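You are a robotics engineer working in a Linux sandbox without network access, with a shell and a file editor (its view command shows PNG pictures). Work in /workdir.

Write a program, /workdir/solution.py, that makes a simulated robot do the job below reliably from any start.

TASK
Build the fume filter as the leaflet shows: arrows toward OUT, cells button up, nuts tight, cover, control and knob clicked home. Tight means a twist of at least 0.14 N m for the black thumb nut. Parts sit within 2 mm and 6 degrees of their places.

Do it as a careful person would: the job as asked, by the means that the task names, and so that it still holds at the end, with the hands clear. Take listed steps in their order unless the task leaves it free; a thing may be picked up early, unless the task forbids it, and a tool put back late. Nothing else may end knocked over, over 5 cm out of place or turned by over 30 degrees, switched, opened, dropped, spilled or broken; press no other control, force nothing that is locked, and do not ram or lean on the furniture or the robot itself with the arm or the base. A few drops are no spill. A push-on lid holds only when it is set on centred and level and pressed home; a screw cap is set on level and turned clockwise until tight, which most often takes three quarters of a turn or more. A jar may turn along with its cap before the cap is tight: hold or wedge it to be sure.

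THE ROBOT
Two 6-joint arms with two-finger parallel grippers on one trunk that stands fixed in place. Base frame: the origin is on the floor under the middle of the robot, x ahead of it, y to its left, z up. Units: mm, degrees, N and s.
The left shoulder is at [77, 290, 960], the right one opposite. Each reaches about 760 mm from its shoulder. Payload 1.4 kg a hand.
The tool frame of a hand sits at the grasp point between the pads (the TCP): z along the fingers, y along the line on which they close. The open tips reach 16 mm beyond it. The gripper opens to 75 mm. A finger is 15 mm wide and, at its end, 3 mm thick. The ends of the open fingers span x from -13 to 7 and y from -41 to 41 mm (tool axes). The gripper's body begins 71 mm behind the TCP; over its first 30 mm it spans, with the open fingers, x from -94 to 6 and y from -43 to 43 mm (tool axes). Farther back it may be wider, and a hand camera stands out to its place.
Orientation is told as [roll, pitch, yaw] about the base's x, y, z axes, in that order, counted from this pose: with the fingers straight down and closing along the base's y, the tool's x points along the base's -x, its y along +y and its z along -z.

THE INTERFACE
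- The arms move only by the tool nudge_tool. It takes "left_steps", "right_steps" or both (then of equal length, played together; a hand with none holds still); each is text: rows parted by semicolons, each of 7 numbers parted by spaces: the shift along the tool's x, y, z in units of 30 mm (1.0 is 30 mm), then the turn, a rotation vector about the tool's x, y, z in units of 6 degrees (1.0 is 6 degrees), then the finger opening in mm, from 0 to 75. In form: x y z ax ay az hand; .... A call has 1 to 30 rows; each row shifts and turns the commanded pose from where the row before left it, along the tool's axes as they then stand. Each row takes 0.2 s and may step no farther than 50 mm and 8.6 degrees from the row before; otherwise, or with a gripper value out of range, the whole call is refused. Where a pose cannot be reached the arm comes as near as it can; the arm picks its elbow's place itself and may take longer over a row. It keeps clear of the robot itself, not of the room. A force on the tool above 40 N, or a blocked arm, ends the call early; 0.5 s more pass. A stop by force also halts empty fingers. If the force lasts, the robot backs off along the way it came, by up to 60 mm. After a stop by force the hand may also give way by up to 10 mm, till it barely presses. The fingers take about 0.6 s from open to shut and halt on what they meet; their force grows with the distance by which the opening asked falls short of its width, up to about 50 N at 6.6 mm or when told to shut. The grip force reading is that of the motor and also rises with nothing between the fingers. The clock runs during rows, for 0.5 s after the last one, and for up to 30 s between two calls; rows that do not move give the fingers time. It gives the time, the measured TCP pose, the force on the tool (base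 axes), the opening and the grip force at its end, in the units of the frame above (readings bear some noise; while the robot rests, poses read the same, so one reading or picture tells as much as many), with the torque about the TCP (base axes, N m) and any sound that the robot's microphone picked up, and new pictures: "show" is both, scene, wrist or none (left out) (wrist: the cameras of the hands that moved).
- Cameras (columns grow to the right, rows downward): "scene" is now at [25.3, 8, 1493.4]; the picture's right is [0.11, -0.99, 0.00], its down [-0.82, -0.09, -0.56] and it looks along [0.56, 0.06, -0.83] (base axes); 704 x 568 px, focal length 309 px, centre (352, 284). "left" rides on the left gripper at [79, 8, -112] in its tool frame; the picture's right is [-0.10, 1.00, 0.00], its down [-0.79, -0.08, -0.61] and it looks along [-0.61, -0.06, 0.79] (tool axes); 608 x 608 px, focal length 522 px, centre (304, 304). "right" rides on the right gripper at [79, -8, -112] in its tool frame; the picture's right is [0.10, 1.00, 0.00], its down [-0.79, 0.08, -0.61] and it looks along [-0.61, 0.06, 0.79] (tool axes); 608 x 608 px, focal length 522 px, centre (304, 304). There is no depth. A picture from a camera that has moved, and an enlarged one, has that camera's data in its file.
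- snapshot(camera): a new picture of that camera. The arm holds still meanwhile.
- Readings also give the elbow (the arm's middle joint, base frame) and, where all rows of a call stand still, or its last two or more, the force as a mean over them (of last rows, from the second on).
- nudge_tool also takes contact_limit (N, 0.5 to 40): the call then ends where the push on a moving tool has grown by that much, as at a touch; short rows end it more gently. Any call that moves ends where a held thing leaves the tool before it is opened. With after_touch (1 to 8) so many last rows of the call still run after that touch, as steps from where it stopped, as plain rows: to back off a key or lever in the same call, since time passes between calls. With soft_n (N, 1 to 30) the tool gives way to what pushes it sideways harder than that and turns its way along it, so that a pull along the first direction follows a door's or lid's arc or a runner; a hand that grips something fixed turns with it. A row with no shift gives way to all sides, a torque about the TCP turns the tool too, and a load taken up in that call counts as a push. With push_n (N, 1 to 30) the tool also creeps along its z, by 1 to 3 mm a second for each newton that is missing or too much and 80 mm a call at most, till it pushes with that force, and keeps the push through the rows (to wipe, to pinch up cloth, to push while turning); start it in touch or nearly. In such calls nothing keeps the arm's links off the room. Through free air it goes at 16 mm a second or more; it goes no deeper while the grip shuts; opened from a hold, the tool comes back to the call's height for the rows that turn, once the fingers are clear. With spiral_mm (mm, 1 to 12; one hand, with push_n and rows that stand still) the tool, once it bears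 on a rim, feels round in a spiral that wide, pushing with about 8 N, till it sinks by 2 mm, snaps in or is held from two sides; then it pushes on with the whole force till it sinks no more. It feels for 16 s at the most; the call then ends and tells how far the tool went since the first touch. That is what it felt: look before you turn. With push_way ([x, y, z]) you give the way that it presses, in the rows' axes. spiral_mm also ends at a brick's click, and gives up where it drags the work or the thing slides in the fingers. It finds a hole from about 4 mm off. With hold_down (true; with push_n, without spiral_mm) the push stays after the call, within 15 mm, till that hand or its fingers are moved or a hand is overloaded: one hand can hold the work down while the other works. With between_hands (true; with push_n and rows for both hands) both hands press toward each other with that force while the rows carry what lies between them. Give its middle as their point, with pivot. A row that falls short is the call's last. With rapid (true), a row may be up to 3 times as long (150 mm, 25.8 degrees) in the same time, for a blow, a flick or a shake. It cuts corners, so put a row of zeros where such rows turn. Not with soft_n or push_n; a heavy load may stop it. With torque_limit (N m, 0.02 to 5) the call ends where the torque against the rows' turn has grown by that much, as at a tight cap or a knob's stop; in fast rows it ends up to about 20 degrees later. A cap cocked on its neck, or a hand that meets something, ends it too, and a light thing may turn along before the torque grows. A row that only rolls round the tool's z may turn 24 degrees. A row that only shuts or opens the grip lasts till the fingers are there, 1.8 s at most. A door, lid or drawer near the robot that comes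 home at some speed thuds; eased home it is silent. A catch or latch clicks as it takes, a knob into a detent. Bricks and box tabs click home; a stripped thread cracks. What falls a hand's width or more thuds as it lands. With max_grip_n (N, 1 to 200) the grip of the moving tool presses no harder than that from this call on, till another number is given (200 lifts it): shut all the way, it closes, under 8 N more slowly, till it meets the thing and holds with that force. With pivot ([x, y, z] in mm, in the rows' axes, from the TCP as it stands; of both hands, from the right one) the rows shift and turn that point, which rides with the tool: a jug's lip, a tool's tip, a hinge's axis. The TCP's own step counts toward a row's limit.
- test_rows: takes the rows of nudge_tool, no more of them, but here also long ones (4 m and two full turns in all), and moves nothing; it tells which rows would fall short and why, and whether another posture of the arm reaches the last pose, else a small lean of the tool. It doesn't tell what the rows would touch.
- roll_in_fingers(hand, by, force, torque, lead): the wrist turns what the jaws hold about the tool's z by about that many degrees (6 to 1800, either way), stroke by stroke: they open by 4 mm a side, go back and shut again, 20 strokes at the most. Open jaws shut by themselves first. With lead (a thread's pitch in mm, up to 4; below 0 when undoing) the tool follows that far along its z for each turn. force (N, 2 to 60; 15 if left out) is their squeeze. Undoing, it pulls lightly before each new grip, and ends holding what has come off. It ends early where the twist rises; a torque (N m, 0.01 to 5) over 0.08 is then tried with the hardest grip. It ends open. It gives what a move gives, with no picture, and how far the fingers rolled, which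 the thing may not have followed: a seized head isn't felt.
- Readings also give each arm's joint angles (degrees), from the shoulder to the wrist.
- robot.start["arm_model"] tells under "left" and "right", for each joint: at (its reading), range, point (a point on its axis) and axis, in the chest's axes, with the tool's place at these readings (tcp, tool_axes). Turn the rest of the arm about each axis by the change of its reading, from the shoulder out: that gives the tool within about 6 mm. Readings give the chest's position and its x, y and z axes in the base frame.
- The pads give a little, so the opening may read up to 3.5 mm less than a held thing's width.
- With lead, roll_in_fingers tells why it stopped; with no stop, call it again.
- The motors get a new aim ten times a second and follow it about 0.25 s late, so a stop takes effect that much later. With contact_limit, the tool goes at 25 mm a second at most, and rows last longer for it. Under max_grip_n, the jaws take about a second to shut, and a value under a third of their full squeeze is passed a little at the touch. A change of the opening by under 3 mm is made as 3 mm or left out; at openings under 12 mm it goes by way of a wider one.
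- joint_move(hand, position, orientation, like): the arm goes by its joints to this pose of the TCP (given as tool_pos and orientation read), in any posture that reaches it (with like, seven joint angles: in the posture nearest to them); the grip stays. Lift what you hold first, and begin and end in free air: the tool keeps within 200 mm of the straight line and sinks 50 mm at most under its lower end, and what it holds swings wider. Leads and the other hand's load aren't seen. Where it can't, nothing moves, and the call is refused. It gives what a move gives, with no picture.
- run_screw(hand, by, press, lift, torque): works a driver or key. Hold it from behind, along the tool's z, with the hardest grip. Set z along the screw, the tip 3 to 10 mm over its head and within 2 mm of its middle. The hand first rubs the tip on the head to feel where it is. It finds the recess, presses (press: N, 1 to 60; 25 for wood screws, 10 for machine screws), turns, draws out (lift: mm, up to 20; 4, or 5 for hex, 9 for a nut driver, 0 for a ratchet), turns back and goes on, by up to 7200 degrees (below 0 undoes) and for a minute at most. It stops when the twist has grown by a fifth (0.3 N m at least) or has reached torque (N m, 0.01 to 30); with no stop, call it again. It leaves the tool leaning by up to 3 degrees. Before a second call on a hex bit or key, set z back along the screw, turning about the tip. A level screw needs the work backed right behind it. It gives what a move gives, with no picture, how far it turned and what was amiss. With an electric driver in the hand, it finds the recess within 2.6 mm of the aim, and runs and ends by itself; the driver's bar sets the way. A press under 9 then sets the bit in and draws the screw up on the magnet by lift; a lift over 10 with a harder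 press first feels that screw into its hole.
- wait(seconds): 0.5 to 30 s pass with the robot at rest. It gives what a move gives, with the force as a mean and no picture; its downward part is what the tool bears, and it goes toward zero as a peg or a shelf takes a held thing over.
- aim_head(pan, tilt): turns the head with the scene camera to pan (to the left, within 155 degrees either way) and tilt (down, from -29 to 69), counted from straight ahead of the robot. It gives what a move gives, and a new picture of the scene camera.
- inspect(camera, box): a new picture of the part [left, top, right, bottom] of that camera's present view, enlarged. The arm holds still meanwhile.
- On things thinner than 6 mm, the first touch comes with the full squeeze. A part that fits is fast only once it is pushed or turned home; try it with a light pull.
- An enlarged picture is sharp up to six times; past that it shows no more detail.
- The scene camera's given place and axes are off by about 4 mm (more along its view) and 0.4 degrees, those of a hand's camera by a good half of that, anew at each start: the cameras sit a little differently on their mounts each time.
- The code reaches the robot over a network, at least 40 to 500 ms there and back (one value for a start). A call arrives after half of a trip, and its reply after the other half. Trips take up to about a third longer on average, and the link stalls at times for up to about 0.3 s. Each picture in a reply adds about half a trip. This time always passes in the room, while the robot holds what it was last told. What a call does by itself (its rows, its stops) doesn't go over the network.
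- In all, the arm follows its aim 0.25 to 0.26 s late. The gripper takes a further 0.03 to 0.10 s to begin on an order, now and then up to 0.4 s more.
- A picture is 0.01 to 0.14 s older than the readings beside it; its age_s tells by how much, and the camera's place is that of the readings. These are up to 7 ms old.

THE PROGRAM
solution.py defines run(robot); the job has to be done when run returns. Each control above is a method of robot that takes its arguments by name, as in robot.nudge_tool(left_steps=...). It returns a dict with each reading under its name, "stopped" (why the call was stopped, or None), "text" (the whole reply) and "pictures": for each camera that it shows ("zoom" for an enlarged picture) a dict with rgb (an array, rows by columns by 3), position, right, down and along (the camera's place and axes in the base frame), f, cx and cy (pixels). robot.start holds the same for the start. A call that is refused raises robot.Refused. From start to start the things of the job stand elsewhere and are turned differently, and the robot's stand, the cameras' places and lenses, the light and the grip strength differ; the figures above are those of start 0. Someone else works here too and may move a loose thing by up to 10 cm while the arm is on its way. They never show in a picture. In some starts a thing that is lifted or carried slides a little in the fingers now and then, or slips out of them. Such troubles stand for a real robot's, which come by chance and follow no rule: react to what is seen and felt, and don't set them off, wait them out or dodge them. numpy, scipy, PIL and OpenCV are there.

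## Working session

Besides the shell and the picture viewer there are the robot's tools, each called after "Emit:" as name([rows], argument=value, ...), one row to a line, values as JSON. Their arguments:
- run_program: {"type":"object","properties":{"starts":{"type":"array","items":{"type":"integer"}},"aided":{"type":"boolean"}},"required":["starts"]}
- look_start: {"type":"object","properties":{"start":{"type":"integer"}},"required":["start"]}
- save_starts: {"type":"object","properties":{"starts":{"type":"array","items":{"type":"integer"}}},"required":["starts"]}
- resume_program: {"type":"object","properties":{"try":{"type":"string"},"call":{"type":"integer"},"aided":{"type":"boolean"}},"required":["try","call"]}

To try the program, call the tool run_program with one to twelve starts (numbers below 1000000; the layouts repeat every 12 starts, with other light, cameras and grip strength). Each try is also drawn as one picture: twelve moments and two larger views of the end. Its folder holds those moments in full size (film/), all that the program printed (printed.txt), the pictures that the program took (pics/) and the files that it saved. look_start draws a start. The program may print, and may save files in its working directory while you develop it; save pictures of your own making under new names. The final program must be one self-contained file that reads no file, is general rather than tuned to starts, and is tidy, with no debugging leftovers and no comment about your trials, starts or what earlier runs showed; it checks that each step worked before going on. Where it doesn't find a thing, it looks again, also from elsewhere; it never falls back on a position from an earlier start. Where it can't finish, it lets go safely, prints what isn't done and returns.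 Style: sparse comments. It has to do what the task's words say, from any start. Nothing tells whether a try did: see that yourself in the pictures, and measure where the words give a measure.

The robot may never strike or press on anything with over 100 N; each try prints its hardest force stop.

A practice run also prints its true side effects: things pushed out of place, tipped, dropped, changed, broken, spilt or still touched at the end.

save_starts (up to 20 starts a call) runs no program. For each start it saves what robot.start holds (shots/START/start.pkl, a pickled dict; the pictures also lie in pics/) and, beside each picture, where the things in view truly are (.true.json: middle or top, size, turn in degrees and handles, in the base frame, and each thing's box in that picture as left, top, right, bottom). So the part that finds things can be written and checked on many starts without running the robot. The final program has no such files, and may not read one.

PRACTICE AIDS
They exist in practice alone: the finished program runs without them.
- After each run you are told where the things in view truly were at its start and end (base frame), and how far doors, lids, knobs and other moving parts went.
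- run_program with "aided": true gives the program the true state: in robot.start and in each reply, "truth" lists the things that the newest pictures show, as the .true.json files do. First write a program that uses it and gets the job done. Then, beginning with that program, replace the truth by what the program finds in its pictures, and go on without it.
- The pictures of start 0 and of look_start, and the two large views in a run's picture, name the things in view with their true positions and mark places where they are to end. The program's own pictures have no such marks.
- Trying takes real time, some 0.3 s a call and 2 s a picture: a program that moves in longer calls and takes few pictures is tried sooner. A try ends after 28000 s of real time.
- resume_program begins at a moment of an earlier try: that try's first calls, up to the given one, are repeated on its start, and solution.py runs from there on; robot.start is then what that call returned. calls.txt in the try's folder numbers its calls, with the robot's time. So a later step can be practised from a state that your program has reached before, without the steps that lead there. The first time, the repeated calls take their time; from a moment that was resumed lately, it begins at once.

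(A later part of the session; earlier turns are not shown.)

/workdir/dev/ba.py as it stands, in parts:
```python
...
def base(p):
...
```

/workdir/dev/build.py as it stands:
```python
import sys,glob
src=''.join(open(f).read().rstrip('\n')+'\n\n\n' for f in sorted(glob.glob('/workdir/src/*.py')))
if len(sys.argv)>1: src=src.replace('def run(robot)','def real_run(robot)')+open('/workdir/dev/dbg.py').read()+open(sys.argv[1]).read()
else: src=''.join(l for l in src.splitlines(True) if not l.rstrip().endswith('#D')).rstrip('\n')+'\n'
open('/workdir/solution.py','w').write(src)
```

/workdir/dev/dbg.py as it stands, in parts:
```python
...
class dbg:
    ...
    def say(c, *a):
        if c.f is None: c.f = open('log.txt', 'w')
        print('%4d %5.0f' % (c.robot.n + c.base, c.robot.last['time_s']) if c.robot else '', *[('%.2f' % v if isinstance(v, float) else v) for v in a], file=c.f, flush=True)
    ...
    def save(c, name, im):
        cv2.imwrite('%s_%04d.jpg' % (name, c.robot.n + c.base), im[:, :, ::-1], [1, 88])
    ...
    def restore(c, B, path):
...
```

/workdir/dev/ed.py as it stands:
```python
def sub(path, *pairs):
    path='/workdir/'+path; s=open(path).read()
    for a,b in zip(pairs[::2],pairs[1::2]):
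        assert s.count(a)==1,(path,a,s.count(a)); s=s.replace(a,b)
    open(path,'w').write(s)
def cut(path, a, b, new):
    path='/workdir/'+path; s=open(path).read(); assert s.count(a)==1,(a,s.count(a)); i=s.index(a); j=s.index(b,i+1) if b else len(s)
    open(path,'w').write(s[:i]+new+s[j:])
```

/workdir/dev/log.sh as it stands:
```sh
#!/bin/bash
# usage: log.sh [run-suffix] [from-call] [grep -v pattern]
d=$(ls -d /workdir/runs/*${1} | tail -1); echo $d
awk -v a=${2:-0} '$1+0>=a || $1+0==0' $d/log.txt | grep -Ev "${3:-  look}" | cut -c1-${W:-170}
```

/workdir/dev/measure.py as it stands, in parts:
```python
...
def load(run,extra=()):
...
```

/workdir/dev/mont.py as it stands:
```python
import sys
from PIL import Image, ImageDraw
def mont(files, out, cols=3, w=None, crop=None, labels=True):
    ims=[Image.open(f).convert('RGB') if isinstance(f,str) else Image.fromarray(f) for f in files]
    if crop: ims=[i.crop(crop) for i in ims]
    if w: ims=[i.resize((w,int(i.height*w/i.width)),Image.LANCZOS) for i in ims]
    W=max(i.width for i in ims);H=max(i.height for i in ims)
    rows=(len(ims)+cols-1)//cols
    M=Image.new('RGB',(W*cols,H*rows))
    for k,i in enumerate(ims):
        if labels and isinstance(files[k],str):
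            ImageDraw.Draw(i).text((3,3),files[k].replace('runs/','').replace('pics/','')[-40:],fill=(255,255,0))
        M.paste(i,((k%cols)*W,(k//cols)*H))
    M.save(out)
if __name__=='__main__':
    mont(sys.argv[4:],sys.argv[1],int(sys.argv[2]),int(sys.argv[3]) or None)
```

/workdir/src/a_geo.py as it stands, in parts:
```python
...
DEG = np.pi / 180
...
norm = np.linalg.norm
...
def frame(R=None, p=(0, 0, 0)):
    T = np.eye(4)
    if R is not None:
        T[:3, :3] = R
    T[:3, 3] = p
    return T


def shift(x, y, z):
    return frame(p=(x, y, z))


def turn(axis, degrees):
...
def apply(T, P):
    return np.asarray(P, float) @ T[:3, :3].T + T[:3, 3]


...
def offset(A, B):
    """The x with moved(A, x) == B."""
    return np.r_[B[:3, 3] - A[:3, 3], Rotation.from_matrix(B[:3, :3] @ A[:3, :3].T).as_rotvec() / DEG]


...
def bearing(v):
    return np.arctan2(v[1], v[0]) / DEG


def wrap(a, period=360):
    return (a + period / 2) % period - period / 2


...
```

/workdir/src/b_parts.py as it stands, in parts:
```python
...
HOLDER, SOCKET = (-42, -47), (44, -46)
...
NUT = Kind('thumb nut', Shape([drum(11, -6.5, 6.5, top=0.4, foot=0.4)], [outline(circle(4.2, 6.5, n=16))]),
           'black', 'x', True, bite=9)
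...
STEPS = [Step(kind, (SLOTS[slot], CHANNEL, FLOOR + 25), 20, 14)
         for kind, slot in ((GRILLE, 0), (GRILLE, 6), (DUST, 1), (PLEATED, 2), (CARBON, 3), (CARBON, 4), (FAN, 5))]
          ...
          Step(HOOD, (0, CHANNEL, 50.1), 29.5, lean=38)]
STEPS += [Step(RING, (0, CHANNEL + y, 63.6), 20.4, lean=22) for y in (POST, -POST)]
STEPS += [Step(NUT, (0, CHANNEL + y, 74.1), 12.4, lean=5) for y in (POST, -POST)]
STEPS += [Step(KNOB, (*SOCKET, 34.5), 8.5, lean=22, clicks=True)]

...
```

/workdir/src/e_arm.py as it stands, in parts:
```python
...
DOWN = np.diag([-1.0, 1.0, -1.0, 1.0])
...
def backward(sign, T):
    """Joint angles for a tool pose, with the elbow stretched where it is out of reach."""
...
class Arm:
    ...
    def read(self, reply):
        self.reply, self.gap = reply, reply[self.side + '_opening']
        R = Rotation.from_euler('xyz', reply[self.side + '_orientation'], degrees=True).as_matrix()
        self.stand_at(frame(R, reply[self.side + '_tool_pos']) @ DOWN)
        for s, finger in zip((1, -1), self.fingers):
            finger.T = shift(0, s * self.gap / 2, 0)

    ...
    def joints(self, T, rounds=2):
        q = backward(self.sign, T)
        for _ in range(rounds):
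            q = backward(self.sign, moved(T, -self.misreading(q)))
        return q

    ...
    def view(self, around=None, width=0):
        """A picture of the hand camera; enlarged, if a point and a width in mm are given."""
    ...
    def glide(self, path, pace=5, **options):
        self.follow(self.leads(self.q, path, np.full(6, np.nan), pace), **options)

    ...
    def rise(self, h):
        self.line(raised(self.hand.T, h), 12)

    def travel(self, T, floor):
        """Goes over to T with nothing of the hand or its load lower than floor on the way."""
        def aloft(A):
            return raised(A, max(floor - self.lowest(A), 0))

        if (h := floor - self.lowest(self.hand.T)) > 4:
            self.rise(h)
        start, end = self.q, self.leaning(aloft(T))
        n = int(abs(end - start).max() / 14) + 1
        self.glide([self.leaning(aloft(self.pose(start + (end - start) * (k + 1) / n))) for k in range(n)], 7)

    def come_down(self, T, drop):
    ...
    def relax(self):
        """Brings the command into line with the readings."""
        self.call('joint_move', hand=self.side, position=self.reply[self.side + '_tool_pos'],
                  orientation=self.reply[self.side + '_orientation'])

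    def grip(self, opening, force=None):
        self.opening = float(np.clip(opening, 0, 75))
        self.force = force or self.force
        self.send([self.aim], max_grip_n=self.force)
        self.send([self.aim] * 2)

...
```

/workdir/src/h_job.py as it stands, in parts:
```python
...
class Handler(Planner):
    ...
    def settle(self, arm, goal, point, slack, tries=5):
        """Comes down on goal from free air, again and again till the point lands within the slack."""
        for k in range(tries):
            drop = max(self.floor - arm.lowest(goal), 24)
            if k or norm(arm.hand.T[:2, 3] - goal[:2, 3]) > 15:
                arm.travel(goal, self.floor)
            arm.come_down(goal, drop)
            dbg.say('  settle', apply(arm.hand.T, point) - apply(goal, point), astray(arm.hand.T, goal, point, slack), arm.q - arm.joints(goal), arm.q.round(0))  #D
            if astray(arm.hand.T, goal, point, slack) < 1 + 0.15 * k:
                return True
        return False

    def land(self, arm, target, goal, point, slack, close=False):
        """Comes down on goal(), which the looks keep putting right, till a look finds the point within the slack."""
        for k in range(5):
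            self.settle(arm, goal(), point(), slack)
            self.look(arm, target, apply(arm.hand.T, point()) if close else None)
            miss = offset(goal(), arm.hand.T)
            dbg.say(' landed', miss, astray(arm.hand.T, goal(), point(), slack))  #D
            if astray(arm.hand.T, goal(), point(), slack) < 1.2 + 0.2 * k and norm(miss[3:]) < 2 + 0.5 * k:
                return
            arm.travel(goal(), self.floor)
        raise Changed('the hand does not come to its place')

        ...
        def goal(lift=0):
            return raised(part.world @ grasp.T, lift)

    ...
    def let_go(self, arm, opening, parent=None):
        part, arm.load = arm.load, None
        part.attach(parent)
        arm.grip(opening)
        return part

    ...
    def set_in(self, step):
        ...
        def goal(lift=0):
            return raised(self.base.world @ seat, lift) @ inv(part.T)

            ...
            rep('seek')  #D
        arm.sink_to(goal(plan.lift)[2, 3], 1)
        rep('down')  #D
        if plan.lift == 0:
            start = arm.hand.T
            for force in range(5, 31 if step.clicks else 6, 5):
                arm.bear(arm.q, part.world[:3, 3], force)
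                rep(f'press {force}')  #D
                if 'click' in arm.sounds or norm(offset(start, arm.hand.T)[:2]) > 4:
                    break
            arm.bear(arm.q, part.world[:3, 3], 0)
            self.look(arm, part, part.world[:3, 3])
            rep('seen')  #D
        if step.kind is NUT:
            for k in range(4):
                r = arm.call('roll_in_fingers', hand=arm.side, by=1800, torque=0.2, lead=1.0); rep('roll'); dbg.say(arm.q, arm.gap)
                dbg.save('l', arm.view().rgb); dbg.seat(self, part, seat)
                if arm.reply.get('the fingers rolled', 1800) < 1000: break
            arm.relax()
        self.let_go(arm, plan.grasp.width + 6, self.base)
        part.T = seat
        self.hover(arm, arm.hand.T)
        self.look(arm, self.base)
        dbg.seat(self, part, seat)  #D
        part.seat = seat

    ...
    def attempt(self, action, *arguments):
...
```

```bash
cd /workdir && dev/log.sh "" 125 "  look|settle|MARK| take| gap|landed"
```

```text
/workdir/runs/027_start0
 194   408 CHANGED the hand does not come to its place
 215   445   base? 0 0.68 [-0.2  0.1 -0.1 -0.1 -0.1 -0. ]
 215   445 survey level 734.82 missing [] real 215
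 215   445 fetch cell [430.3 135.2 751.8] left 1.16 18.05 0.00
 367   801    entry [-0.3  0.2 -0.1 -0.3  0.3 -0. ] [ 0.6  0.1  1.6 -0.2 -0.4  0.2] [0.07, -0.09, 3.22]
 367   801    down [-0.3  0.2 -0.1 -0.3  0.3 -0. ] [ 0.6  0.1  1.6 -0.2 -0.4  0.2] [0.07, -0.09, 3.22]
 368   802    press 5 [ 0.5  2.  -1.7 -0.   0.3  0.2] [ 0.2  2.2  1.6 -1.3  1.5 -0.1] [-6.6, 2.69, 8.59]
 371   804    seen [ 0.9 -0.  -0.  -0.6  0.8  0.1] [ 0.1 -0.3  0.6 -0.3  0.2  0. ] [-3.31, 0.6, 1.26]
 376   811 SEAT cell [-55. -47.  23.] [ 0.4  0.4 -0.3 -1.2 -2.6 -0.2] true [-55.1 -46.9  24. ] yaw 103.00 tilt 0 [746.0, 781.0] real 427
 376   811 fetch cell cover [ 437.1 -203.2  746.8] right 2.58 27.00 10.00
 406   868    entry [-0.1 -0.7  9.7 -0.2  0.3 -0.1] [-0.1  1.1  0.7 -0.7 -0.4 -0.6] [-0.55, -0.93, 1.46]
 407   870    down [ 0.2 -0.4  0.8 -0.1  0.3 -0.1] [-0.1  1.1  0.7 -0.8 -0.3 -0.6] [-0.02, 0.12, 3.01]
 408   872    press 5 [ 0.2 -0.5 -0.4 -0.2  0.3 -0.1] [-0.   2.4  1.6  0.1  0.3 -0.1] [-0.56, -0.26, 7.93]
 409   873    press 10 [-0.2 -0.9 -1.8 -0.4  0.3 -0.2] [-0.   4.3  2.4  0.3  0.6 -0.2] [0.89, 0.45, 13.81]
 410   875    > nudge_tool heard: snap
 410   875    press 15 [-0.8 -0.5 -3.8 -0.5  0.3 -0.1] [-0.1  5.9  3.2  0.6  0.9 -0.3] [1.47, 1.29, 18.64]
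 411   876    press 20 [-1.6 -0.6 -5.2 -0.7  0.3  0. ] [-0.1  7.5  4.3  0.3  1.1 -0.3] [-0.18, 0.1, 23.08]
 412   878    press 25 [-3.1 -2.5 -8.3 -1.   0.7  0. ] [ 0.   9.1  4.9  0.3  1.4 -0.3] [-1.54, -1.01, 27.62]
 413   880    press 30 [ -4.8  -3.1 -12.6  -1.5   1.1   0.1] [-0.1 10.3  6.2 -0.5  1.5 -0.5] [-0.07, 0.48, 31.86]
 416   881    seen [ 0.8  0.6 -0.9 -0.7  0.  -0.1] [ 0.2  1.   0.5 -0.2  0.1 -0. ] [0.37, 0.14, 4.88]
 421   888 SEAT cell cover [-42. -47.  33.] [-0.3  0.1 -0.4  1.5 -1.3  0.5] true [-41.6 -47.4  33. ] yaw 181.00 tilt 0 [761.0, 785.0] real 485
 421   888 fetch speed control [ 441.3 -337.2  744.8] right 3.05 24.00 19.99
 459   967    entry [ 0.7  1.4  0.9  0.4 -0.1  0.4] [-0.4  1.2  0.2 -0.4 -0.6 -0.4] [-0.22, 0.4, 1.91]
 459   967    down [ 0.7  1.4  0.9  0.4 -0.1  0.4] [-0.4  1.2  0.2 -0.4 -0.6 -0.4] [-0.22, 0.4, 1.91]
 460   968    press 5 [-0.5  1.  -1.2  0.3 -0.1  0.6] [-0.1  2.1  1.1  2.6  0.5 -0. ] [1.22, 1.03, 6.91]
 461   970    > nudge_tool heard: snap
 461   970    press 10 [-0.3  0.9 -3.2  0.3 -0.4  0.5] [-0.1  3.6  2.2  4.5  0.8 -0.3] [1.17, 2.11, 12.8]
 462   972    press 15 [-1.5  0.1 -4.6  0.1 -0.2  0.6] [-0.   5.   3.3  5.3  1.4 -0.2] [0.44, 0.56, 18.15]
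 463   973    press 20 [-3.4 -2.8 -6.7 -0.3  0.2  0.6] [ 0.1  6.3  4.   6.6  1.8 -0.2] [0.59, 1.31, 24.0]
 466   975    seen [ 0.4  0.3 -0.5 -1.8  2.   0.5] [ 0.1  0.2  0.6  0.4  0.1 -0.2] [1.53, 2.41, 2.79]
 471   982 SEAT speed control [ 44. -46.  16.] [ 1.2 -0.   0.7 -0.5 -1.4 -0.4] real 552
 471   982 fetch hood [ 634.5 -227.3  758.3] right 7.17 60.00 29.65
 504  1037    entry [-0.1 -0.3 13.8 -0.   0.2 -0. ] [-0.2  0.9  0.7 -0.9 -0.6 -0.6] [-0.47, -0.22, 1.39]
 505  1038    down [ 0.2 -0.5  0.9  0.1  0.1 -0. ] [-0.1  1.1  0.6 -0.8 -0.6 -0.4] [0.03, 0.81, 2.72]
 506  1040    press 5 [-0.8 -0.3 -0.7  0.   0.2  0.1] [-0.1  2.4  1.3  0.7 -1.4 -0.1] [3.16, 3.87, 8.35]
 509  1042    seen [-0.4 -0.7  0.2 -0.7 -1.  -0.2] [-0.1 -0.1  0.  -0.1 -0.1 -0.2] [0.03, 0.55, 1.42]
 514  1050 SEAT hood [ 0.  10.  50.1] [ 0.9  0.2  0.1  0.4  0.1 -0.2] true [ 1.4  8.5 50. ] yaw -1.00 tilt 0 [767.0, 814.0] real 601
 514  1050 fetch damper ring [ 521.4 -180.7  738.8] right 6.24 18.05 19.99
 539  1097    entry [ 1.3 -0.1 12.6  0.1 -0.5 -0. ] [-0.1  1.7 -0.2 -0.  -0.6 -0.7] [-0.32, 0.47, 1.81]
 542  1101    down [ 1.  -0.1  0.8  0.  -0.3  0.2] [-0.1  2.1  0.6 -1.3 -0.6 -0.4] [-0.56, 0.51, 5.98]
 543  1103    press 5 [ 0.2 -0.1  0.6 -0.  -0.2  0.3] [-0.   2.5  1.4  0.1 -0.4 -0. ] [2.16, 2.1, 9.2]
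 546  1104    seen [-0.7  0.7  1.1 -0.9 -0.9  0.2] [-0.1 -0.1  0.  -0.   0.  -0.1] [-0.19, 0.43, 1.56]
 551  1111 SEAT damper ring [ 0.  52.  63.6] [ 0.1 -0.5  1.   0.4  0.7  0. ] true [ 0.  50.9 65. ] yaw -30.00 tilt 0 [801.0, 809.0] real 650
 551  1111 fetch damper ring [ 517.1 -142.2  738.8] right 3.34 18.05 10.00
 569  1144    entry [-0.   1.  13.7  0.6 -0.5  0.1] [-0.1  1.4  0.3 -0.3 -0.6 -0.5] [-0.5, -0.01, 2.11]
 570  1145    down [-0.8  0.6  0.4  0.3 -0.3  0.2] [-0.1  1.4  0.5 -0.7 -0.6 -0.5] [-0.08, -0.16, 3.12]
 571  1147    press 5 [-1.1  0.7 -0.1  0.2 -0.3  0.2] [-0.1  2.3  1.6 -0.1  0.1 -0.2] [0.74, 0.91, 6.93]
 574  1148    seen [-0.7 -0.2  1.3  0.2 -0.4  0.2] [ 0.  -0.2  0.3 -0.2 -0.  -0. ] [-0.81, -0.92, 1.32]
 579  1154 SEAT damper ring [  0.  -32.   63.6] [ 0.7  0.   1.8  0.5 -0.5 -0.1] true [  0.  -32.5  65. ] yaw 87.00 tilt 0 [801.0, 809.0] real 684
 579  1154 fetch knob [ 490.3 -216.   741.8] right 1.01 20.26 0.00
 603  1198    entry [-0.7  0.5  4.2  0.4 -0.1 -0.1] [-0.2  3.2  1.  -2.8 -0.5 -0.9] [-1.02, 0.45, 10.72]
 606  1201    down [-0.5  0.3  3.1  0.4 -0.2 -0. ] [-0.2  4.7  1.7 -5.  -0.6 -0.8] [-0.97, 1.99, 17.73]
 607  1203    > nudge_tool heard: snap
 607  1203    press 5 [-2.   0.1 -2.7  0.7 -0.2  0.1] [-0.1  2.1  0.1  0.6 -1.1  0. ] [0.91, 1.02, 5.35]
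 608  1205    press 10 [-2.   0.5 -3.8  0.8 -0.2  0.1] [-0.   3.6  2.2 -1.5 -2.2 -0. ] [1.2, 2.28, 13.78]
 609  1206    press 15 [-2.6  0.9 -4.7  1.  -0.3  0.1] [-0.1  5.3  2.5 -1.7 -3.1 -0. ] [1.05, 1.89, 18.58]
 610  1208    press 20 [-3.4  0.7 -7.6  1.1 -0.4  0.1] [-0.1  6.4  3.1 -1.9 -4.  -0.1] [1.09, 1.39, 22.78]
 611  1210    press 25 [ -4.8  -0.8 -11.9   1.   -0.2   0.2] [ 0.   7.5  3.8 -2.5 -4.8 -0. ] [0.21, 0.74, 26.97]
 614  1211    seen [-1.   2.7 -4.1  0.5 -1.2  0.3] [ 0.1  0.1  0.8 -0.3 -0.4 -0. ] [0.54, 1.49, 3.95]
 619  1218 SEAT knob [ 44.  -46.   34.5] [-0.   0.3  0.6  0.9  0.9 -0.1] real 750
 619  1218 fetch thumb nut [ 447.3 -261.6  741.3] right 1.87 22.07 0.01
 651  1277    entry [ 0.7 -0.6  5.5  0.2 -0.   0.1] [ 0.1  1.9  0.2 -0.4 -0.3 -0.4] [0.44, -0.43, 2.2]
 654  1281    down [ 1.1 -0.8  4.1  0.3 -0.5  0.2] [ 0.   3.4  1.2 -2.5 -0.5 -0.3] [3.59, 3.48, 12.39]
 655  1282    press 5 [ 0.7 -0.5  4.5  0.5 -0.6  0.2] [ 0.   2.7  1.1 -0.9 -1.3  0. ] [3.98, 3.02, 9.64]
 658  1284    seen [ 0.4 -1.   5.6  1.1 -0.3 -0.7] [ 0.  -0.3  0.5 -0.2 -0.2 -0.1] [4.76, 3.34, 2.51]
 659  1316    > roll_in_fingers fingers rolled: 163.0 | strokes: 5 | stopped: the arm has no room for the strokes
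 659  1316    roll [  -2.    -0.6   -7.2    0.8   -4.3 -175.2] [0. 0. 0. 0. 0. 0.] None
 659  1316 [ 23.   44.5  80.   55.1  88.6 109.4] 21.40
 660  1316 SEAT thumb nut [ 0.  52.  74.1] [   1.8   -2.5   -7.2    3.     2.7 -175.3] true [-0.6 51.7 81. ] yaw -11.00 tilt 0 [814.0, 827.0] real 852
 661  1378    > roll_in_fingers fingers rolled: 2.0 | strokes: 2
 661  1378    roll [  8.9  -2.4  -7.2  -3.1   3.1 175.9] [ 0.5  0.9 -1.8  2.7  0.1 -8.4] [0.93, -0.33, 2.41]
 661  1378 [ 22.5  43.6  81.8  52.4  88.4 117.8] 74.50
 662  1378 SEAT thumb nut [ 0.  52.  74.1] [ -4.6   6.5  -7.4  -0.4  -3.4 175.8] true [ 0.3 51.7 81. ] yaw -12.00 tilt 0 [814.0, 827.0] real 948
 663  1417    > roll_in_fingers fingers rolled: 3.0 | strokes: 3 | stopped: the arm has no room for the strokes
 663  1417    roll [   0.7    3.4   -7.4   -1.5   -3.6 -174.9] [0. 0. 0. 0. 0. 0.] None
 663  1417 [ 22.9  46.8  76.1  58.   87.6 109.1] 21.10
 664  1417 SEAT thumb nut [ 0.  52.  74.1] [  -2.6   -3.4   -7.8    4.     0.5 -174.9] true [ 0.5 52.3 81. ] yaw -9.00 tilt 0 [814.0, 827.0] real 1025
 665  1480    > roll_in_fingers fingers rolled: 3.0 | strokes: 3
 665  1480    roll [  9.2  -3.8  -6.6  -2.6   3.7 176.2] [ 0.5  2.8 -4.8  4.6 -1.  -8.3] [1.61, 0.31, 0.56]
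 665  1480 [ 22.4  44.   80.9  53.4  88.6 117.3] 75.00
 666  1480 SEAT thumb nut [ 0.  52.  74.1] [ -3.6   7.9  -7.   -1.1  -3.5 176.2] true [ 0.7 51.6 81. ] yaw -10.00 tilt 0 [814.0, 827.0] real 1118
 672  1488 SEAT thumb nut [ 0.  52.  74.1] [ 0.4  0.6  4.8  1.3 -0.1  0.1] true [-0.7 51.6 81. ] yaw -10.00 tilt 0 [814.0, 827.0] real 1124
 672  1488 fetch thumb nut [ 563.3 -343.9  741.3] right 3.24 22.07 0.01
 707  1547    entry [-1.2  0.1  5.4  0.2  0.2  0.3] [-0.2  1.7  0.2 -0.7 -0.3 -0.5] [-1.3, -0.37, 3.46]
 710  1551    down [-1.   0.1  4.2  0.2  0.1  0.2] [-0.2  2.8  2.2 -3.7 -0.4 -0.5] [3.24, 4.16, 12.61]
 711  1552    press 5 [-2.1  1.   4.4  0.2  0.2  0.4] [-0.1  2.5  1.4 -1.7 -0.8 -0.1] [-0.54, -0.1, 8.91]
 714  1554    seen [-0.1 -0.   5.8  0.2  0.1  0.6] [-0.  -0.2  0.4 -0.3 -0.1 -0.1] [-2.02, -2.0, -0.29]
 715  1615    > roll_in_fingers fingers rolled: 151.0 | strokes: 4
 715  1615    roll [  -5.2    5.4   -5.7   -3.6    0.2 -159. ] [   8.3   10.3  -21.8    9.     1.6 -151.3] [2.25, 1.92, 1.64]
 715  1615 [ 32.1  41.1  85.9  54.8  85.9 117.1] 74.80
 716  1615 SEAT thumb nut [  0.  -32.   74.1] [  -0.    -9.    -5.5    2.8   -3.4 -159. ] true [  0.  -32.5  81. ] yaw 222.00 tilt 0 [814.0, 827.0] real 1260
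 717  1644    > roll_in_fingers fingers rolled: 3.0 | strokes: 3 | stopped: the arm has no room for the strokes
 717  1644    roll [  -3.6   17.   -10.2   -3.3    0.5 -157.9] [0. 0. 0. 0. 0. 0.] None
 717  1644 [ 33.2  43.   83.6  54.9  85.7 117.1] 20.80
 718  1644 SEAT thumb nut [  0.  -32.   74.1] [  -9.4  -15.8  -10.5    2.2   -3.4 -157.9] true [  0.3 -32.6  81. ] yaw 221.00 tilt 0 [814.0, 827.0] real 1307
 719  1679    > roll_in_fingers fingers rolled: 3.0 | strokes: 3 | stopped: the arm has no room for the strokes
 719  1679    roll [  -5.1   25.8  -13.9   -3.3    1.6 -155.1] [0. 0. 0. 0. 0. 0.] None
 719  1679 [ 33.9  44.5  82.1  54.8  85.1 115. ] 20.40
 720  1679 SEAT thumb nut [  0.  -32.   74.1] [ -14.6  -22.8  -14.2    1.7   -4.1 -155.1] true [  0.2 -31.8  81. ] yaw 235.00 tilt 0 [814.0, 827.0] real 1367
 721  1747    > roll_in_fingers fingers rolled: 3.0 | strokes: 3
 721  1747    roll [ -13.    27.   -12.3   -5.4    3.6 -157.1] [-0.   0.9 -1.6 -0.   2.  -2. ] [-0.29, -0.05, 1.37]
 721  1747 [ 34.   43.6  83.7  54.8  83.1 117. ] 74.70
 722  1747 SEAT thumb nut [  0.  -32.   74.1] [  -9.9  -29.5  -12.3    1.6   -7.2 -157.1] true [  1.  -31.9  81. ] yaw 249.00 tilt 0 [814.0, 827.0] real 1472
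 728  1755 SEAT thumb nut [  0.  -32.   74.1] [-0.2  0.   6.   0.7  0.2 -0.5] true [  0.5 -31.9  81. ] yaw 248.00 tilt 0 [814.0, 827.0] real 1481
```

```bash
cd /workdir
dev/log.sh 027_start0 94 "  look|MARK| take| gap" | awk '$1<300' | cut -c1-110 | sed -n '2,62p'; python - <<'EOF'
import pickle
C=pickle.load(open('/workdir/runs/027_start0/calls.pkl','rb'))
for i in (655,656,659,661,712,715):
    n,kw,r=C[i-55]; print(i,n,r.get('right_joint angles'),r.get('right_ft_torque'),r.get("right joints allow a turn about the tool's z of"))
EOF
```

```text
  94   178    seen [ 0.3  0.3 -0.6  0.2 -0.6  0.1] [-0.1  0.   0.  -0.1  0.1 -0. ] [2.14, -1.41, 1.81]
  99   185 SEAT cell [-29. -47.  23.] [ 0.3 -0.6 -0.1 -0.2 -0.2  0.2] true [-28.2 -47.9  24. ] yaw 123.00 tilt
  99   185 fetch cell [513.3 194.8 751.8] left 1.58 18.05 0.04
 102   194   settle [ 1.3 -0.6 -0.3] 0.75 [-0.   0.1 -0.1 -0.2 -0.1  0.3] [ 16.  57.  63.  58.  90. -40.]
 103   194  landed [ 1.9 -0.7 -0.7 -0.1 -0.2  1.8] 1.10
 110   210   settle [1.9 0.4 0.3] 2.19 [-0.1  0.2 -0.5  0.2  0.2 -0. ] [32. 56. 61. 60. 90. 52.]
 113   218   settle [1.3 0.5 0.4] 1.59 [-0.1  0.2 -0.5  0.3  0.  -0.1] [32. 56. 61. 60. 90. 52.]
 116   226   settle [ 1.9  0.9 -0.1] 2.39 [-0.2  0.1 -0.3 -0.  -0.1 -0.4] [32. 56. 61. 60. 90. 51.]
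 119   234   settle [2.3 1.  0.4] 2.83 [-0.2  0.1 -0.3  0.   0.1 -0.1] [32. 56. 61. 60. 90. 52.]
 122   242   settle [ 2.   0.8 -0.3] 2.44 [-0.2  0.2 -0.2 -0.1 -0.1 -0.2] [32. 56. 61. 60. 90. 52.]
 124   242  landed [ 1.7 -0.2  1.  -0.2 -0.1 -0.1] 2.00
 127   251   settle [ 2.2  2.  -0.9] 3.31 [-0.4  0.2 -0.2 -0.  -0.  -0.3] [32. 56. 62. 59. 90. 51.]
 130   258   settle [ 3.1  0.5 -0.1] 3.52 [-0.2  0.2 -0.5 -0.1  0.1 -0. ] [32. 56. 62. 59. 90. 52.]
 133   266   settle [ 1.8  2.5 -1.6] 3.39 [-0.4  0.3 -0.1 -0.1 -0.1 -0.1] [32. 56. 62. 59. 90. 52.]
 136   274   settle [ 2.2  0.7 -0.2] 2.51 [-0.2  0.4 -0.7  0.2 -0.  -0.2] [32. 56. 62. 60. 90. 51.]
 139   282   settle [ 3.6  0.5 -2.1] 4.07 [-0.3  0.7 -0.8 -0.1 -0.  -0.2] [32. 57. 62. 59. 90. 51.]
 141   282  landed [ 3.4  1.  -2.1 -0.1 -0.2  0. ] 4.08
 144   291   settle [ 4.5  0.3 -1. ] 4.98 [-0.3  0.9 -1.6  0.5 -0.1 -0.3] [32. 57. 61. 60. 90. 51.]
 147   298   settle [ 3.4 -0.1 -0.8] 3.81 [-0.2  0.7 -1.1  0.3 -0.  -0.3] [32. 57. 61. 59. 90. 51.]
 150   306   settle [ 3.9 -0.4 -2.1] 4.36 [-0.3  0.8 -1.  -0.  -0.2 -0.3] [32. 57. 61. 59. 90. 51.]
 153   314   settle [ 4.7  0.9 -2.2] 5.28 [-0.4  1.  -1.4  0.3 -0.1 -0.6] [32. 57. 61. 60. 90. 51.]
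 156   322   settle [ 5.9 -0.7 -3.2] 6.61 [-0.3  1.7 -2.6  0.8  0.1 -0.3] [32. 58. 60. 60. 90. 51.]
 158   322  landed [ 5.7 -0.2 -3.1  0.1 -0.1 -0.1] 6.42
 161   331   settle [ 4.9  0.1 -1.9] 5.46 [-0.3  1.  -1.5  0.3  0.  -0.1] [32. 57. 61. 60. 90. 52.]
 164   339   settle [ 5.5 -0.  -2.3] 6.07 [-0.4  1.3 -2.   0.6 -0.1 -0.3] [32. 57. 60. 60. 90. 52.]
 167   347   settle [ 5.3  0.9 -2.1] 5.91 [-0.5  1.1 -1.7  0.4 -0.1 -0.3] [32. 57. 61. 60. 90. 51.]
 170   355   settle [ 5.3  1.6 -3.2] 6.13 [-0.4  1.3 -1.7  0.4  0.1 -0.6] [32. 57. 61. 60. 90. 51.]
 173   363   settle [ 6.3  1.7 -2.7] 7.26 [-0.5  1.  -1.4  0.1  0.1 -0.4] [32. 57. 61. 59. 90. 51.]
 175   363  landed [ 5.7  1.6 -2.5 -0.1 -0.5  0.1] 6.92
 178   372   settle [ 5.8  1.6 -3. ] 6.68 [-0.6  0.7 -0.6 -0.6 -0.1 -0.3] [32. 57. 62. 59. 90. 51.]
 181   379   settle [ 4.1  1.6 -2.7] 4.92 [-0.4  0.7 -0.7 -0.2  0.  -0.5] [32. 57. 62. 59. 90. 51.]
 184   387   settle [ 4.6  2.9 -4.2] 6.02 [-0.6  1.3 -1.4  0.3 -0.2 -0.8] [31. 57. 61. 60. 90. 51.]
 187   395   settle [ 4.3  3.4 -3.1] 6.06 [-0.6  0.4  0.  -0.7 -0.  -0.5] [31. 56. 62. 59. 90. 51.]
 190   403   settle [ 4.6  2.6 -3. ] 5.86 [-0.6  0.6 -0.4 -0.5 -0.  -0.5] [32. 57. 62. 59. 90. 51.]
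 192   403  landed [ 4.   2.8 -2.7 -0.2 -0.2 -0.1] 5.52
 194   408 CHANGED the hand does not come to its place
 197   416   settle [ 6.8  3.5 -6.8] 1.27 [-0.9  1.6 -1.3 -0.4 -0.2 -1. ] [23. 47. 84. 46. 90. 12.]
 200   425   settle [ 6.   3.2 -6.3] 1.12 [-0.8  1.3 -0.7 -0.8 -0.3 -0.6] [23. 47. 85. 46. 89. 13.]
 215   445   base? 0 0.68 [-0.2  0.1 -0.1 -0.1 -0.1 -0. ]
 215   445 survey level 734.82 missing [] real 215
 215   445 fetch cell [430.3 135.2 751.8] left 1.16 18.05 0.00
 218   455   settle [ 4.8  3.9 -5.2] 3.38 [-0.7  0.8 -0.3 -0.8 -0.  -0.6] [24. 46. 83. 48. 90. -3.]
 221   462   settle [ 4.3  3.7 -5.2] 3.13 [-0.6  0.7  0.  -1.   0.1 -0.6] [24. 46. 84. 48. 90. -3.]
 224   469   settle [ 3.9  3.1 -3.8] 2.73 [-0.7  0.6 -0.3 -0.6 -0.2 -0.5] [24. 46. 83. 48. 90. -3.]
 227   477   settle [ 2.7  3.3 -3.3] 2.36 [-0.6  0.5 -0.1 -0.4 -0.2 -0.6] [24. 46. 84. 49. 90. -3.]
 230   484   settle [ 3.1  2.7 -2.1] 2.29 [-0.5  0.5 -0.4 -0.1  0.  -0.3] [24. 46. 83. 49. 90. -3.]
 231   484  landed [ 3.8  3.  -1.8  0.1 -0.1  0.3] 2.68
 234   492   settle [ 4.   2.9 -2.9] 2.71 [-0.6  0.6 -0.3 -0.5  0.1 -0.3] [24. 46. 83. 49. 90. -3.]
 237   499   settle [ 4.7  0.8 -2.2] 2.51 [-0.4  0.8 -1.  -0.1 -0.  -0.2] [24. 46. 83. 49. 90. -3.]
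 240   506   settle [ 4.5  0.8 -0.5] 2.40 [-0.4  0.7 -1.2  0.4 -0.1 -0.4] [24. 46. 82. 49. 90. -3.]
 243   514   settle [ 4.   0.4 -2.2] 2.07 [-0.3  0.4 -0.3 -0.7 -0.1 -0.4] [24. 46. 83. 48. 89. -3.]
 246   521   settle [ 3.6  1.3 -1.2] 2.05 [-0.4  0.4 -0.4 -0.3 -0.1 -0.5] [24. 46. 83. 49. 89. -3.]
 247   521  landed [ 3.9  1.2 -1.1 -0.1 -0.4 -0.1] 2.20
 250   528   settle [ 2.9  1.4 -1.2] 1.74 [-0.3  0.3 -0.3 -0.3  0.1 -0.2] [24. 46. 83. 49. 90. -3.]
 253   536   settle [ 3.2  0.7 -1.4] 1.73 [-0.3  0.5 -0.6 -0.1 -0.  -0.2] [24. 46. 83. 49. 89. -3.]
 256   543   settle [ 2.3  1.1 -1.5] 1.36 [-0.2  0.4 -0.4 -0.1 -0.  -0.3] [24. 46. 83. 49. 89. -3.]
 259   550   settle [ 2.6  0.8 -0.9] 1.46 [-0.3  0.2 -0.3 -0.3 -0.  -0. ] [24. 46. 83. 49. 89. -3.]
 262   558   settle [ 2.5  0.6 -0.7] 1.34 [-0.2  0.4 -0.6  0.1 -0.  -0.1] [24. 46. 83. 49. 89. -3.]
 263   558  landed [ 2.9  0.9 -0.3  0.  -0.2  0. ] 1.62
 266   566   settle [2.6 1.  0.4] 1.48 [-0.3  0.3 -0.6  0.2  0.  -0.3] [24. 46. 83. 49. 89. -3.]
 269   573   settle [ 3.6 -0.3  0.1] 1.84 [-0.2  0.6 -1.1  0.4  0.  -0.2] [24. 46. 82. 49. 89. -3.]
655 nudge_tool [32.8, 53.5, 0.0, 60.8, 65.2, 88.9, -55.4] [-0.05, 0.11, 0.0] [180.0, -60.0]
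656 nudge_tool [32.7, 53.3, 0.0, 60.8, 65.2, 89.1, -55.4] [-0.04, 0.03, 0.01] [180.0, -60.0]
659 roll_in_fingers [23.0, 44.5, 0.0, 79.9, 55.2, 88.5, 109.4] [0.02, 0.02, 0.08] None
661 roll_in_fingers [22.5, 43.6, 0.0, 81.8, 52.4, 88.4, 117.8] [-0.02, 0.08, 0.05] None
712 nudge_tool [40.4, 51.5, 0.0, 64.1, 64.0, 87.6, -34.2] [0.07, -0.03, 0.02] [160.0, -80.0]
715 roll_in_fingers [32.2, 41.1, 0.0, 85.8, 54.9, 85.9, 117.1] [-0.06, -0.05, 0.0] None
```

```bash
cd /workdir && cat > /tmp/d.py <<'EOF'
exec(open('/workdir/dev/data.py').read())
C=pickle.load(open('/workdir/runs/027_start0/calls.pkl','rb'))
S=pickle.load(open('/workdir/runs/019_start0/m_0054.pkl','rb'))
aim=S['arms'][0][0]['aim']
print('orth',np.abs(aim[:3,:3].T@aim[:3,:3]-np.eye(3)).max())
for i,(n,kw,r) in enumerate(C[:320]):
    if 'left_steps' in kw:
        rows=np.array([x.split() for x in kw['left_steps'].split(';')],float)
        qs=[]
        for x in rows:
            aim=aim@frame(Rotation.from_rotvec(x[3:6]*6*DEG).as_matrix(),x[:3]*30); qs.append(backward(1,aim))
        T=frame(Rotation.from_euler('xyz',r['left_orientation'],degrees=True).as_matrix(),r['left_tool_pos'])@DOWN
        q=backward(1,T)
        if 100<i+55<200 and (i+55<122 or r['left_tool_pos'][2]<812): print(i+55,len(rows),(q-qs[-1]).round(1),q.round(0),np.min(qs,0)[2].round(),np.max(qs,0)[3].round())
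EOF
python /tmp/d.py
```

```text
orth 2.220446049250313e-16
102 14 [ 0.3 -1.1 -0.7  0.3  0.6  0.9] [ 16.  57.  63.  58.  90. -40.] 54.0 72.0
104 5 [ 0.3 -0.8 -1.6  0.8  0.6  0.9] [ 16.  59.  64.  56.  90. -40.] 64.0 57.0
105 1 [ 0.3 -0.7 -1.5  0.8  0.4  0.6] [ 16.  59.  64.  56.  90. -41.] 65.0 55.0
106 2 [ 0.3 -0.8 -1.5  0.8  0.4  0.6] [ 16.  59.  64.  56.  90. -41.] 65.0 55.0
107 12 [ 0.1  1.9  0.7 -0.9  0.   0.2] [ 17.  54.  50.  74.  90. -40.] 50.0 75.0
108 18 [-0.2  2.2 -1.   0.6 -0.5 -0.9] [32. 53. 50. 74. 89. 51.] 49.0 76.0
110 16 [ 0.2 -1.  -1.1  0.5  1.   0.7] [32. 56. 61. 60. 90. 52.] 48.0 77.0
111 10 [ 0.   1.6  1.5 -1.3  0.2  0.1] [32. 53. 51. 74. 90. 52.] 49.0 75.0
112 4 [-0.   1.9  0.6 -0.7  0.6  0.1] [32. 53. 50. 74. 90. 52.] 50.0 75.0
113 16 [ 0.2 -0.9 -1.2  0.7  0.8  0.5] [32. 56. 61. 60. 90. 52.] 48.0 77.0
114 10 [-0.   1.9  1.  -1.2  0.2  0.1] [32. 54. 50. 74. 90. 52.] 49.0 75.0
115 4 [-0.1  2.1 -0.8 -0.3  0.6 -0.1] [32. 53. 50. 74. 90. 52.] 51.0 74.0
116 16 [ 0.1 -0.9 -1.   0.4  0.7  0.3] [32. 56. 61. 60. 90. 51.] 48.0 77.0
117 10 [-0.1  2.   0.9 -1.   0.2  0.1] [32. 53. 50. 74. 90. 51.] 49.0 75.0
118 4 [-0.4  2.1 -0.4 -0.3  0.1 -0.7] [32. 53. 50. 75. 90. 52.] 50.0 75.0
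119 16 [ 0.1 -1.  -1.   0.4  0.9  0.5] [32. 56. 61. 60. 90. 52.] 48.0 77.0
120 10 [-0.1  1.5  1.8 -1.4  0.2 -0.1] [32. 53. 51. 74. 90. 52.] 50.0 75.0
121 4 [-0.5 -1.   1.4 -1.1  0.7 -0.8] [32. 53. 51. 74. 90. 52.] 50.0 75.0
122 16 [-0.  -0.9 -1.   0.3  0.7  0.4] [32. 56. 61. 60. 90. 52.] 48.0 77.0
127 16 [-0.1 -0.8 -1.   0.3  0.7  0.3] [32. 56. 62. 59. 90. 51.] 49.0 77.0
130 16 [-0.  -0.8 -1.3  0.3  0.9  0.5] [32. 56. 62. 59. 90. 52.] 49.0 77.0
133 16 [-0.2 -0.8 -1.   0.3  0.7  0.4] [32. 56. 62. 59. 90. 52.] 49.0 77.0
136 16 [-0.1 -0.6 -1.5  0.6  0.7  0.3] [32. 56. 62. 60. 90. 51.] 49.0 77.0
139 16 [-0.2 -0.3 -1.7  0.3  0.8  0.3] [32. 57. 62. 59. 90. 51.] 49.0 77.0
144 16 [-0.2  0.  -2.5  0.9  0.7  0.2] [32. 57. 61. 60. 90. 51.] 49.0 77.0
147 16 [-0.1 -0.2 -2.1  0.7  0.8  0.2] [32. 57. 61. 59. 90. 51.] 49.0 77.0
150 16 [-0.2 -0.  -2.1  0.4  0.6  0.1] [32. 57. 61. 59. 90. 51.] 49.0 77.0
153 16 [-0.4  0.2 -2.6  0.7  0.7 -0.1] [32. 57. 61. 60. 90. 51.] 49.0 77.0
156 16 [-0.2  1.  -3.8  1.3  0.9  0.1] [32. 58. 60. 60. 90. 51.] 49.0 76.0
161 16 [-0.3  0.4 -2.8  0.8  0.8  0.3] [32. 57. 61. 60. 90. 52.] 50.0 76.0
164 16 [-0.4  0.7 -3.3  1.1  0.7  0.1] [32. 57. 60. 60. 90. 52.] 49.0 76.0
167 16 [-0.5  0.6 -3.   1.   0.7  0. ] [32. 57. 61. 60. 90. 51.] 49.0 76.0
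170 16 [-0.5  0.7 -3.1  1.   0.9 -0.3] [32. 57. 61. 60. 90. 51.] 49.0 76.0
173 16 [-0.6  0.5 -2.8  0.6  0.9 -0.1] [32. 57. 61. 59. 90. 51.] 49.0 76.0
178 16 [-0.6  0.2 -2.1 -0.   0.7  0. ] [32. 57. 62. 59. 90. 51.] 49.0 76.0
181 16 [-0.5  0.2 -2.2  0.3  0.8 -0.1] [32. 57. 62. 59. 90. 51.] 49.0 76.0
184 16 [-0.7  0.9 -2.9  0.9  0.6 -0.5] [31. 57. 61. 60. 90. 51.] 49.0 76.0
187 16 [-0.7 -0.  -1.5 -0.1  0.7 -0.2] [31. 56. 62. 59. 90. 51.] 49.0 76.0
190 16 [-0.7  0.2 -1.9  0.1  0.7 -0.3] [32. 57. 62. 59. 90. 51.] 49.0 76.0
197 18 [-0.7  0.7 -2.1  0.   0.5 -0.6] [23. 47. 84. 46. 90. 12.] 74.0 66.0
```

```bash
cd /workdir && cat > /tmp/d.py <<'EOF'
exec(open('/workdir/dev/data.py').read())
C=pickle.load(open('/workdir/runs/027_start0/calls.pkl','rb'))
S=pickle.load(open('/workdir/runs/019_start0/m_0054.pkl','rb'))
for mode in (0,0.5,1):
  aim=S['arms'][0][0]['aim']; out=[]
  for i,(n,kw,r) in enumerate(C[:320]):
    if 'left_steps' in kw:
        rows=np.array([x.split() for x in kw['left_steps'].split(';')],float)
        for x in rows:
            aim=aim@frame(Rotation.from_rotvec(x[3:6]*6*DEG).as_matrix(),Rotation.from_rotvec(x[3:6]*6*DEG*mode).apply(x[:3]*30))
        T=frame(Rotation.from_euler('xyz',r['left_orientation'],degrees=True).as_matrix(),r['left_tool_pos'])@DOWN
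        if i+55 in (110,122,139,156,173,190,230,262,300,340): print(mode,i+55,offset(aim,T))
print(C[150-55][1]['left_steps'].replace(';','\n'))
print([ (i+55,C[i][2]['time_s']-C[i-1][2]['time_s'],len(C[i][1]['left_steps'].split(';'))) for i in range(93,99)])
EOF
python /tmp/d.py
```

```text
0 110 [ 5.74 -3.03 11.13 -0.01 -1.78  0.44]
0 122 [ 6.87 -2.09 10.68 -0.26 -1.73  0.44]
0 139 [ 9.37 -1.82  8.55 -0.25 -1.81  0.47]
0 156 [12.71 -2.99  6.86 -0.07 -1.75  0.36]
0 173 [13.43  0.01  6.48 -0.11 -1.9   0.51]
0 190 [12.61  1.44  5.62 -0.27 -1.82  0.47]
0 230 [12.43  3.55  3.19 -0.05 -1.67  0.54]
0 262 [14.29  2.31  3.61 -0.17 -1.85  0.49]
0 340 [13.46  2.26  6.37 -0.27 -2.05  0.56]
0.5 110 [14.24 -0.74  7.83 -0.01 -1.78  0.44]
0.5 122 [27.08 -0.92  6.87 -0.26 -1.73  0.44]
0.5 139 [42.82 -1.89  4.25 -0.25 -1.81  0.47]
0.5 156 [59.27 -4.33  2.49 -0.07 -1.75  0.36]
0.5 173 [72.94 -2.5   1.71 -0.11 -1.9   0.51]
0.5 190 [85.43 -2.41  0.4  -0.27 -1.82  0.47]
0.5 230 [123.11  12.87  -5.27  -0.05  -1.67   0.54]
0.5 262 [147.63  13.11  -8.54  -0.17  -1.85   0.49]
0.5 340 [203.68   5.74 -12.07  -0.27  -2.05   0.56]
1 110 [22.88  1.48  4.5  -0.01 -1.78  0.44]
1 122 [47.44  0.18  3.04 -0.26 -1.73  0.44]
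1 139 [76.43 -2.03 -0.04 -0.25 -1.81  0.47]
1 156 [106.01  -5.74  -1.88  -0.07  -1.75   0.36]
1 173 [132.64  -5.11  -3.04  -0.11  -1.9    0.51]
1 190 [158.48  -6.36  -4.77  -0.27  -1.82   0.47]
1 230 [234.06  21.75 -13.68  -0.05  -1.67   0.54]
1 262 [281.28  23.44 -20.67  -0.17  -1.85   0.49]
1 340 [394.39   8.48 -30.45  -0.27  -2.05   0.56]
-0.07061 0.01032 0.01754 -0.09780 -0.08976 0.04128 0.00000
 0.24145 -0.27210 -0.97490 0.11893 -0.45243 -0.05386 0.00000
 0.06163 0.17861 0.88391 -0.24919 0.45890 0.08460 0.00000
 -0.19914 0.32701 0.77300 -0.06795 0.46032 0.00236 0.00000
 0.00476 0.00829 0.24945 0.00056 -0.00015 0.00013 0.00000
 0.00469 0.00830 0.24940 0.00044 -0.00009 0.00011 0.00000
 0.00462 0.00832 0.24936 0.00032 -0.00004 0.00009 0.00000
 0.00456 0.00833 0.24931 0.00022 0.00001 0.00008 0.00000
 0.00450 0.00835 0.24927 0.00012 0.00006 0.00006 0.00000
 0.00445 0.00836 0.24924 0.00003 0.00010 0.00005 0.00000
 0.00439 0.00836 0.24920 -0.00006 0.00014 0.00003 0.00000
 0.00434 0.00837 0.24917 -0.00014 0.00018 0.00002 0.00000
 0.00429 0.00837 0.24914 -0.00021 0.00021 0.00001 0.00000
 0.00424 0.00837 0.24911 -0.00028 0.00024 0.00000 0.00000
 0.00000 0.00000 0.00000 0.00000 0.00000 0.00000 0.00000
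 0.00000 0.00000 0.00000 0.00000 0.00000 0.00000 0.00000
[(148, 2.6000000000000227, 10), (149, 1.3999999999999773, 4), (150, 3.8999999999999773, 16), (151, 2.7000000000000455, 10), (152, 1.3999999999999773, 4), (153, 3.8999999999999773, 16)]
```

```bash
cd /workdir && python - <<'EOF'
exec(open('dev/ed.py').read())
sub('src/e_arm.py','''            self.rise(h)
        start, end''','''            self.rise(h)
        self.relax()
        start, end''','''        n = int(abs(end - start).max() / 14) + 1
        self.glide([''','''        n = int(abs(end - start).max() / 14) + 1
        if abs(end - start).max() > near:
            self.glide([''','def travel(self, T, floor):','def travel(self, T, floor, near=0):')
sub('src/h_job.py','''            if k or norm(arm.hand.T[:2, 3] - goal[:2, 3]) > 15:
                arm.travel(goal, self.floor)
''','''            if k or norm(arm.hand.T[:2, 3] - goal[:2, 3]) > 15:
                arm.travel(goal, self.floor, 4)
''','            arm.travel(goal(), self.floor)\n','            arm.travel(goal(), self.floor, 4)\n',"'click' in arm.sounds","'snap' in arm.sounds")
cut('src/h_job.py','        if step.kind is NUT:\n            for k','        self.let_go(arm, plan.grasp.width + 6, self.base)','''        if step.kind is NUT:
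            self.screw(arm, part, seat)
''')
sub('src/b_parts.py','CHANNEL + y, 63.6), 20.4','CHANNEL + y, 65), 19','CHANNEL + y, 74.1), 12.4','CHANNEL + y, 80.6), 5.9','(*SOCKET, 34.5), 8.5','(*SOCKET, 34), 9')
EOF
cat > dev/x3.py <<'EOF'
def screw(self, arm, part, seat):
    c = (self.base.world @ seat)[:3, 3]
    z = arm.hand.T[2, 3]
    def pose(yaw, z): return shift(c[0], c[1], z) @ turn(2, yaw) @ DOWN
    mid = bearing(c - (60, 300 * arm.sign, 0))
    def yaw_now(): return mid + wrap(bearing(-arm.hand.T[:3, 0]) - mid)
    def sweep(b, z, step, **kw):
        a = yaw_now(); n = int(abs(b - a) / step) + 1
        arm.glide([arm.joints(pose(a + (b - a) * (k + 1) / n, z)) for k in range(n)], 9, **kw)
    def rep(t):
        dbg.say('  ', t, '%.0f' % (yaw_now() - mid), arm.hand.T[:3, 3] - (c[0], c[1], z), arm.reply[arm.side + '_mean force'], arm.reply[arm.side + '_ft_torque'], 'j6lag %.1f' % (backward(arm.sign, arm.aim) - arm.q)[5], arm.gap)
    def truth():
        v = arm.view(); dbg.save('l', v.rgb)
        dbg.say('   truth', [(t['name'][-4:], t['centre'], t['yaw'], t['tilt']) for t in dbg.robot.truth if t['name'] in ('filter base', 'black thumb nut', 'damper ring') and t['centre'][2] > 770])
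    for k in range(13):
        for b in (30, -30, -90):
            if yaw_now() > mid + b + 10:
                sweep(mid + b, z - 1, 8); rep('turn')
        arm.grip(42); truth()
        sweep(mid + 90, z + 1, 8); rep('back')
        arm.grip(0, 12); rep('shut')
        z -= 0.5
Handler.screw = screw
def go(robot):
    B=Handler(robot); dbg.restore(B, '/workdir/runs/019_start0/m_0054.pkl')
    for st in (STEPS[11], STEPS[12], STEPS[14]):
        B.attempt(B.set_in, st)
EOF
python dev/build.py dev/x3.py
```

```text
(no output)
```

Emit:
resume_program(try="019_start0", call=54, aided=true)

```text
start 0: the program ran to its end; ended at 329 s after 140 calls; force stops 0; side effects: none; picture: runs/028_start0/film.png
truly, at the start (base frame, mm): filter base middle [560.0, -7.0, 780.0], turned -68.0 degrees; filter grille middle [443.0, 383.0, 765.0], turned -81.0 degrees; dust filter middle [397.0, 202.0, 765.0], turned -67.0 degrees; pleated filter middle [569.0, 238.0, 765.0], turned -84.0 degrees; carbon cartridge middle [483.0, 264.0, 765.0], turned -98.0 degrees; carbon cartridge middle [561.0, 144.0, 765.0], turned -89.0 degrees; filter fan middle [566.0, 301.0, 765.0], turned -94.0 degrees; filter grille middle [691.0, 122.0, 765.0], turned -123.0 degrees; filter hood middle [627.0, -223.0, 764.0], turned -95.0 degrees; damper ring middle [512.0, -137.0, 744.0], turned -92.0 degrees; battery cell middle [508.0, 199.0, 758.0], turned -125.0 degrees; damper ring middle [515.0, -175.0, 744.0], turned -91.0 degrees; battery cell middle [376.0, 69.0, 758.0], turned -62.0 degrees; black thumb nut middle [442.0, -256.0, 747.0], turned -81.0 degrees; black thumb nut middle [557.0, -337.0, 747.0], turned -113.0 degrees; cell cover middle [431.0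, -197.0, 752.0], turned -59.0 degrees
truly, at the end (base frame, mm): filter base middle [428.0, -43.0, 780.0], turned -135.0 degrees; filter grille middle [443.0, 383.0, 765.0], turned -81.0 degrees; dust filter middle [397.0, 202.0, 765.0], turned -67.0 degrees; pleated filter middle [569.0, 238.0, 765.0], turned -84.0 degrees; carbon cartridge middle [483.0, 264.0, 765.0], turned -98.0 degrees; carbon cartridge middle [561.0, 144.0, 765.0], turned -89.0 degrees; filter fan middle [566.0, 301.0, 765.0], turned -94.0 degrees; filter grille middle [691.0, 122.0, 765.0], turned -123.0 degrees; filter hood middle [433.0, -49.0, 814.0], turned -134.0 degrees; damper ring middle [512.0, -137.0, 744.0], turned -92.0 degrees; battery cell middle [508.0, 199.0, 758.0], turned -125.0 degrees; damper ring middle [515.0, -175.0, 744.0], turned -91.0 degrees; battery cell middle [376.0, 69.0, 758.0], turned -62.0 degrees; black thumb nut middle [442.0, -256.0, 747.0], turned -81.0 degrees; black thumb nut middle [557.0, -337.0, 747.0], turned -113.0 degrees; cell cover middle [431.0, -197.0, 752.0], turned -59.0 degrees
t call last):
  File "solution.py", line 1577, in run
    try: go(robot)
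         ~~^^^^^^^
  File "solution.py", line 1606, in go
    B.attempt(B.set_in, st)
    ~~~~~~~~~^^^^^^^^^^^^^^
  File "solution.py", line 1487, in attempt
    raise Failed('too many tries')
<run_path>.Failed: too many tries
```

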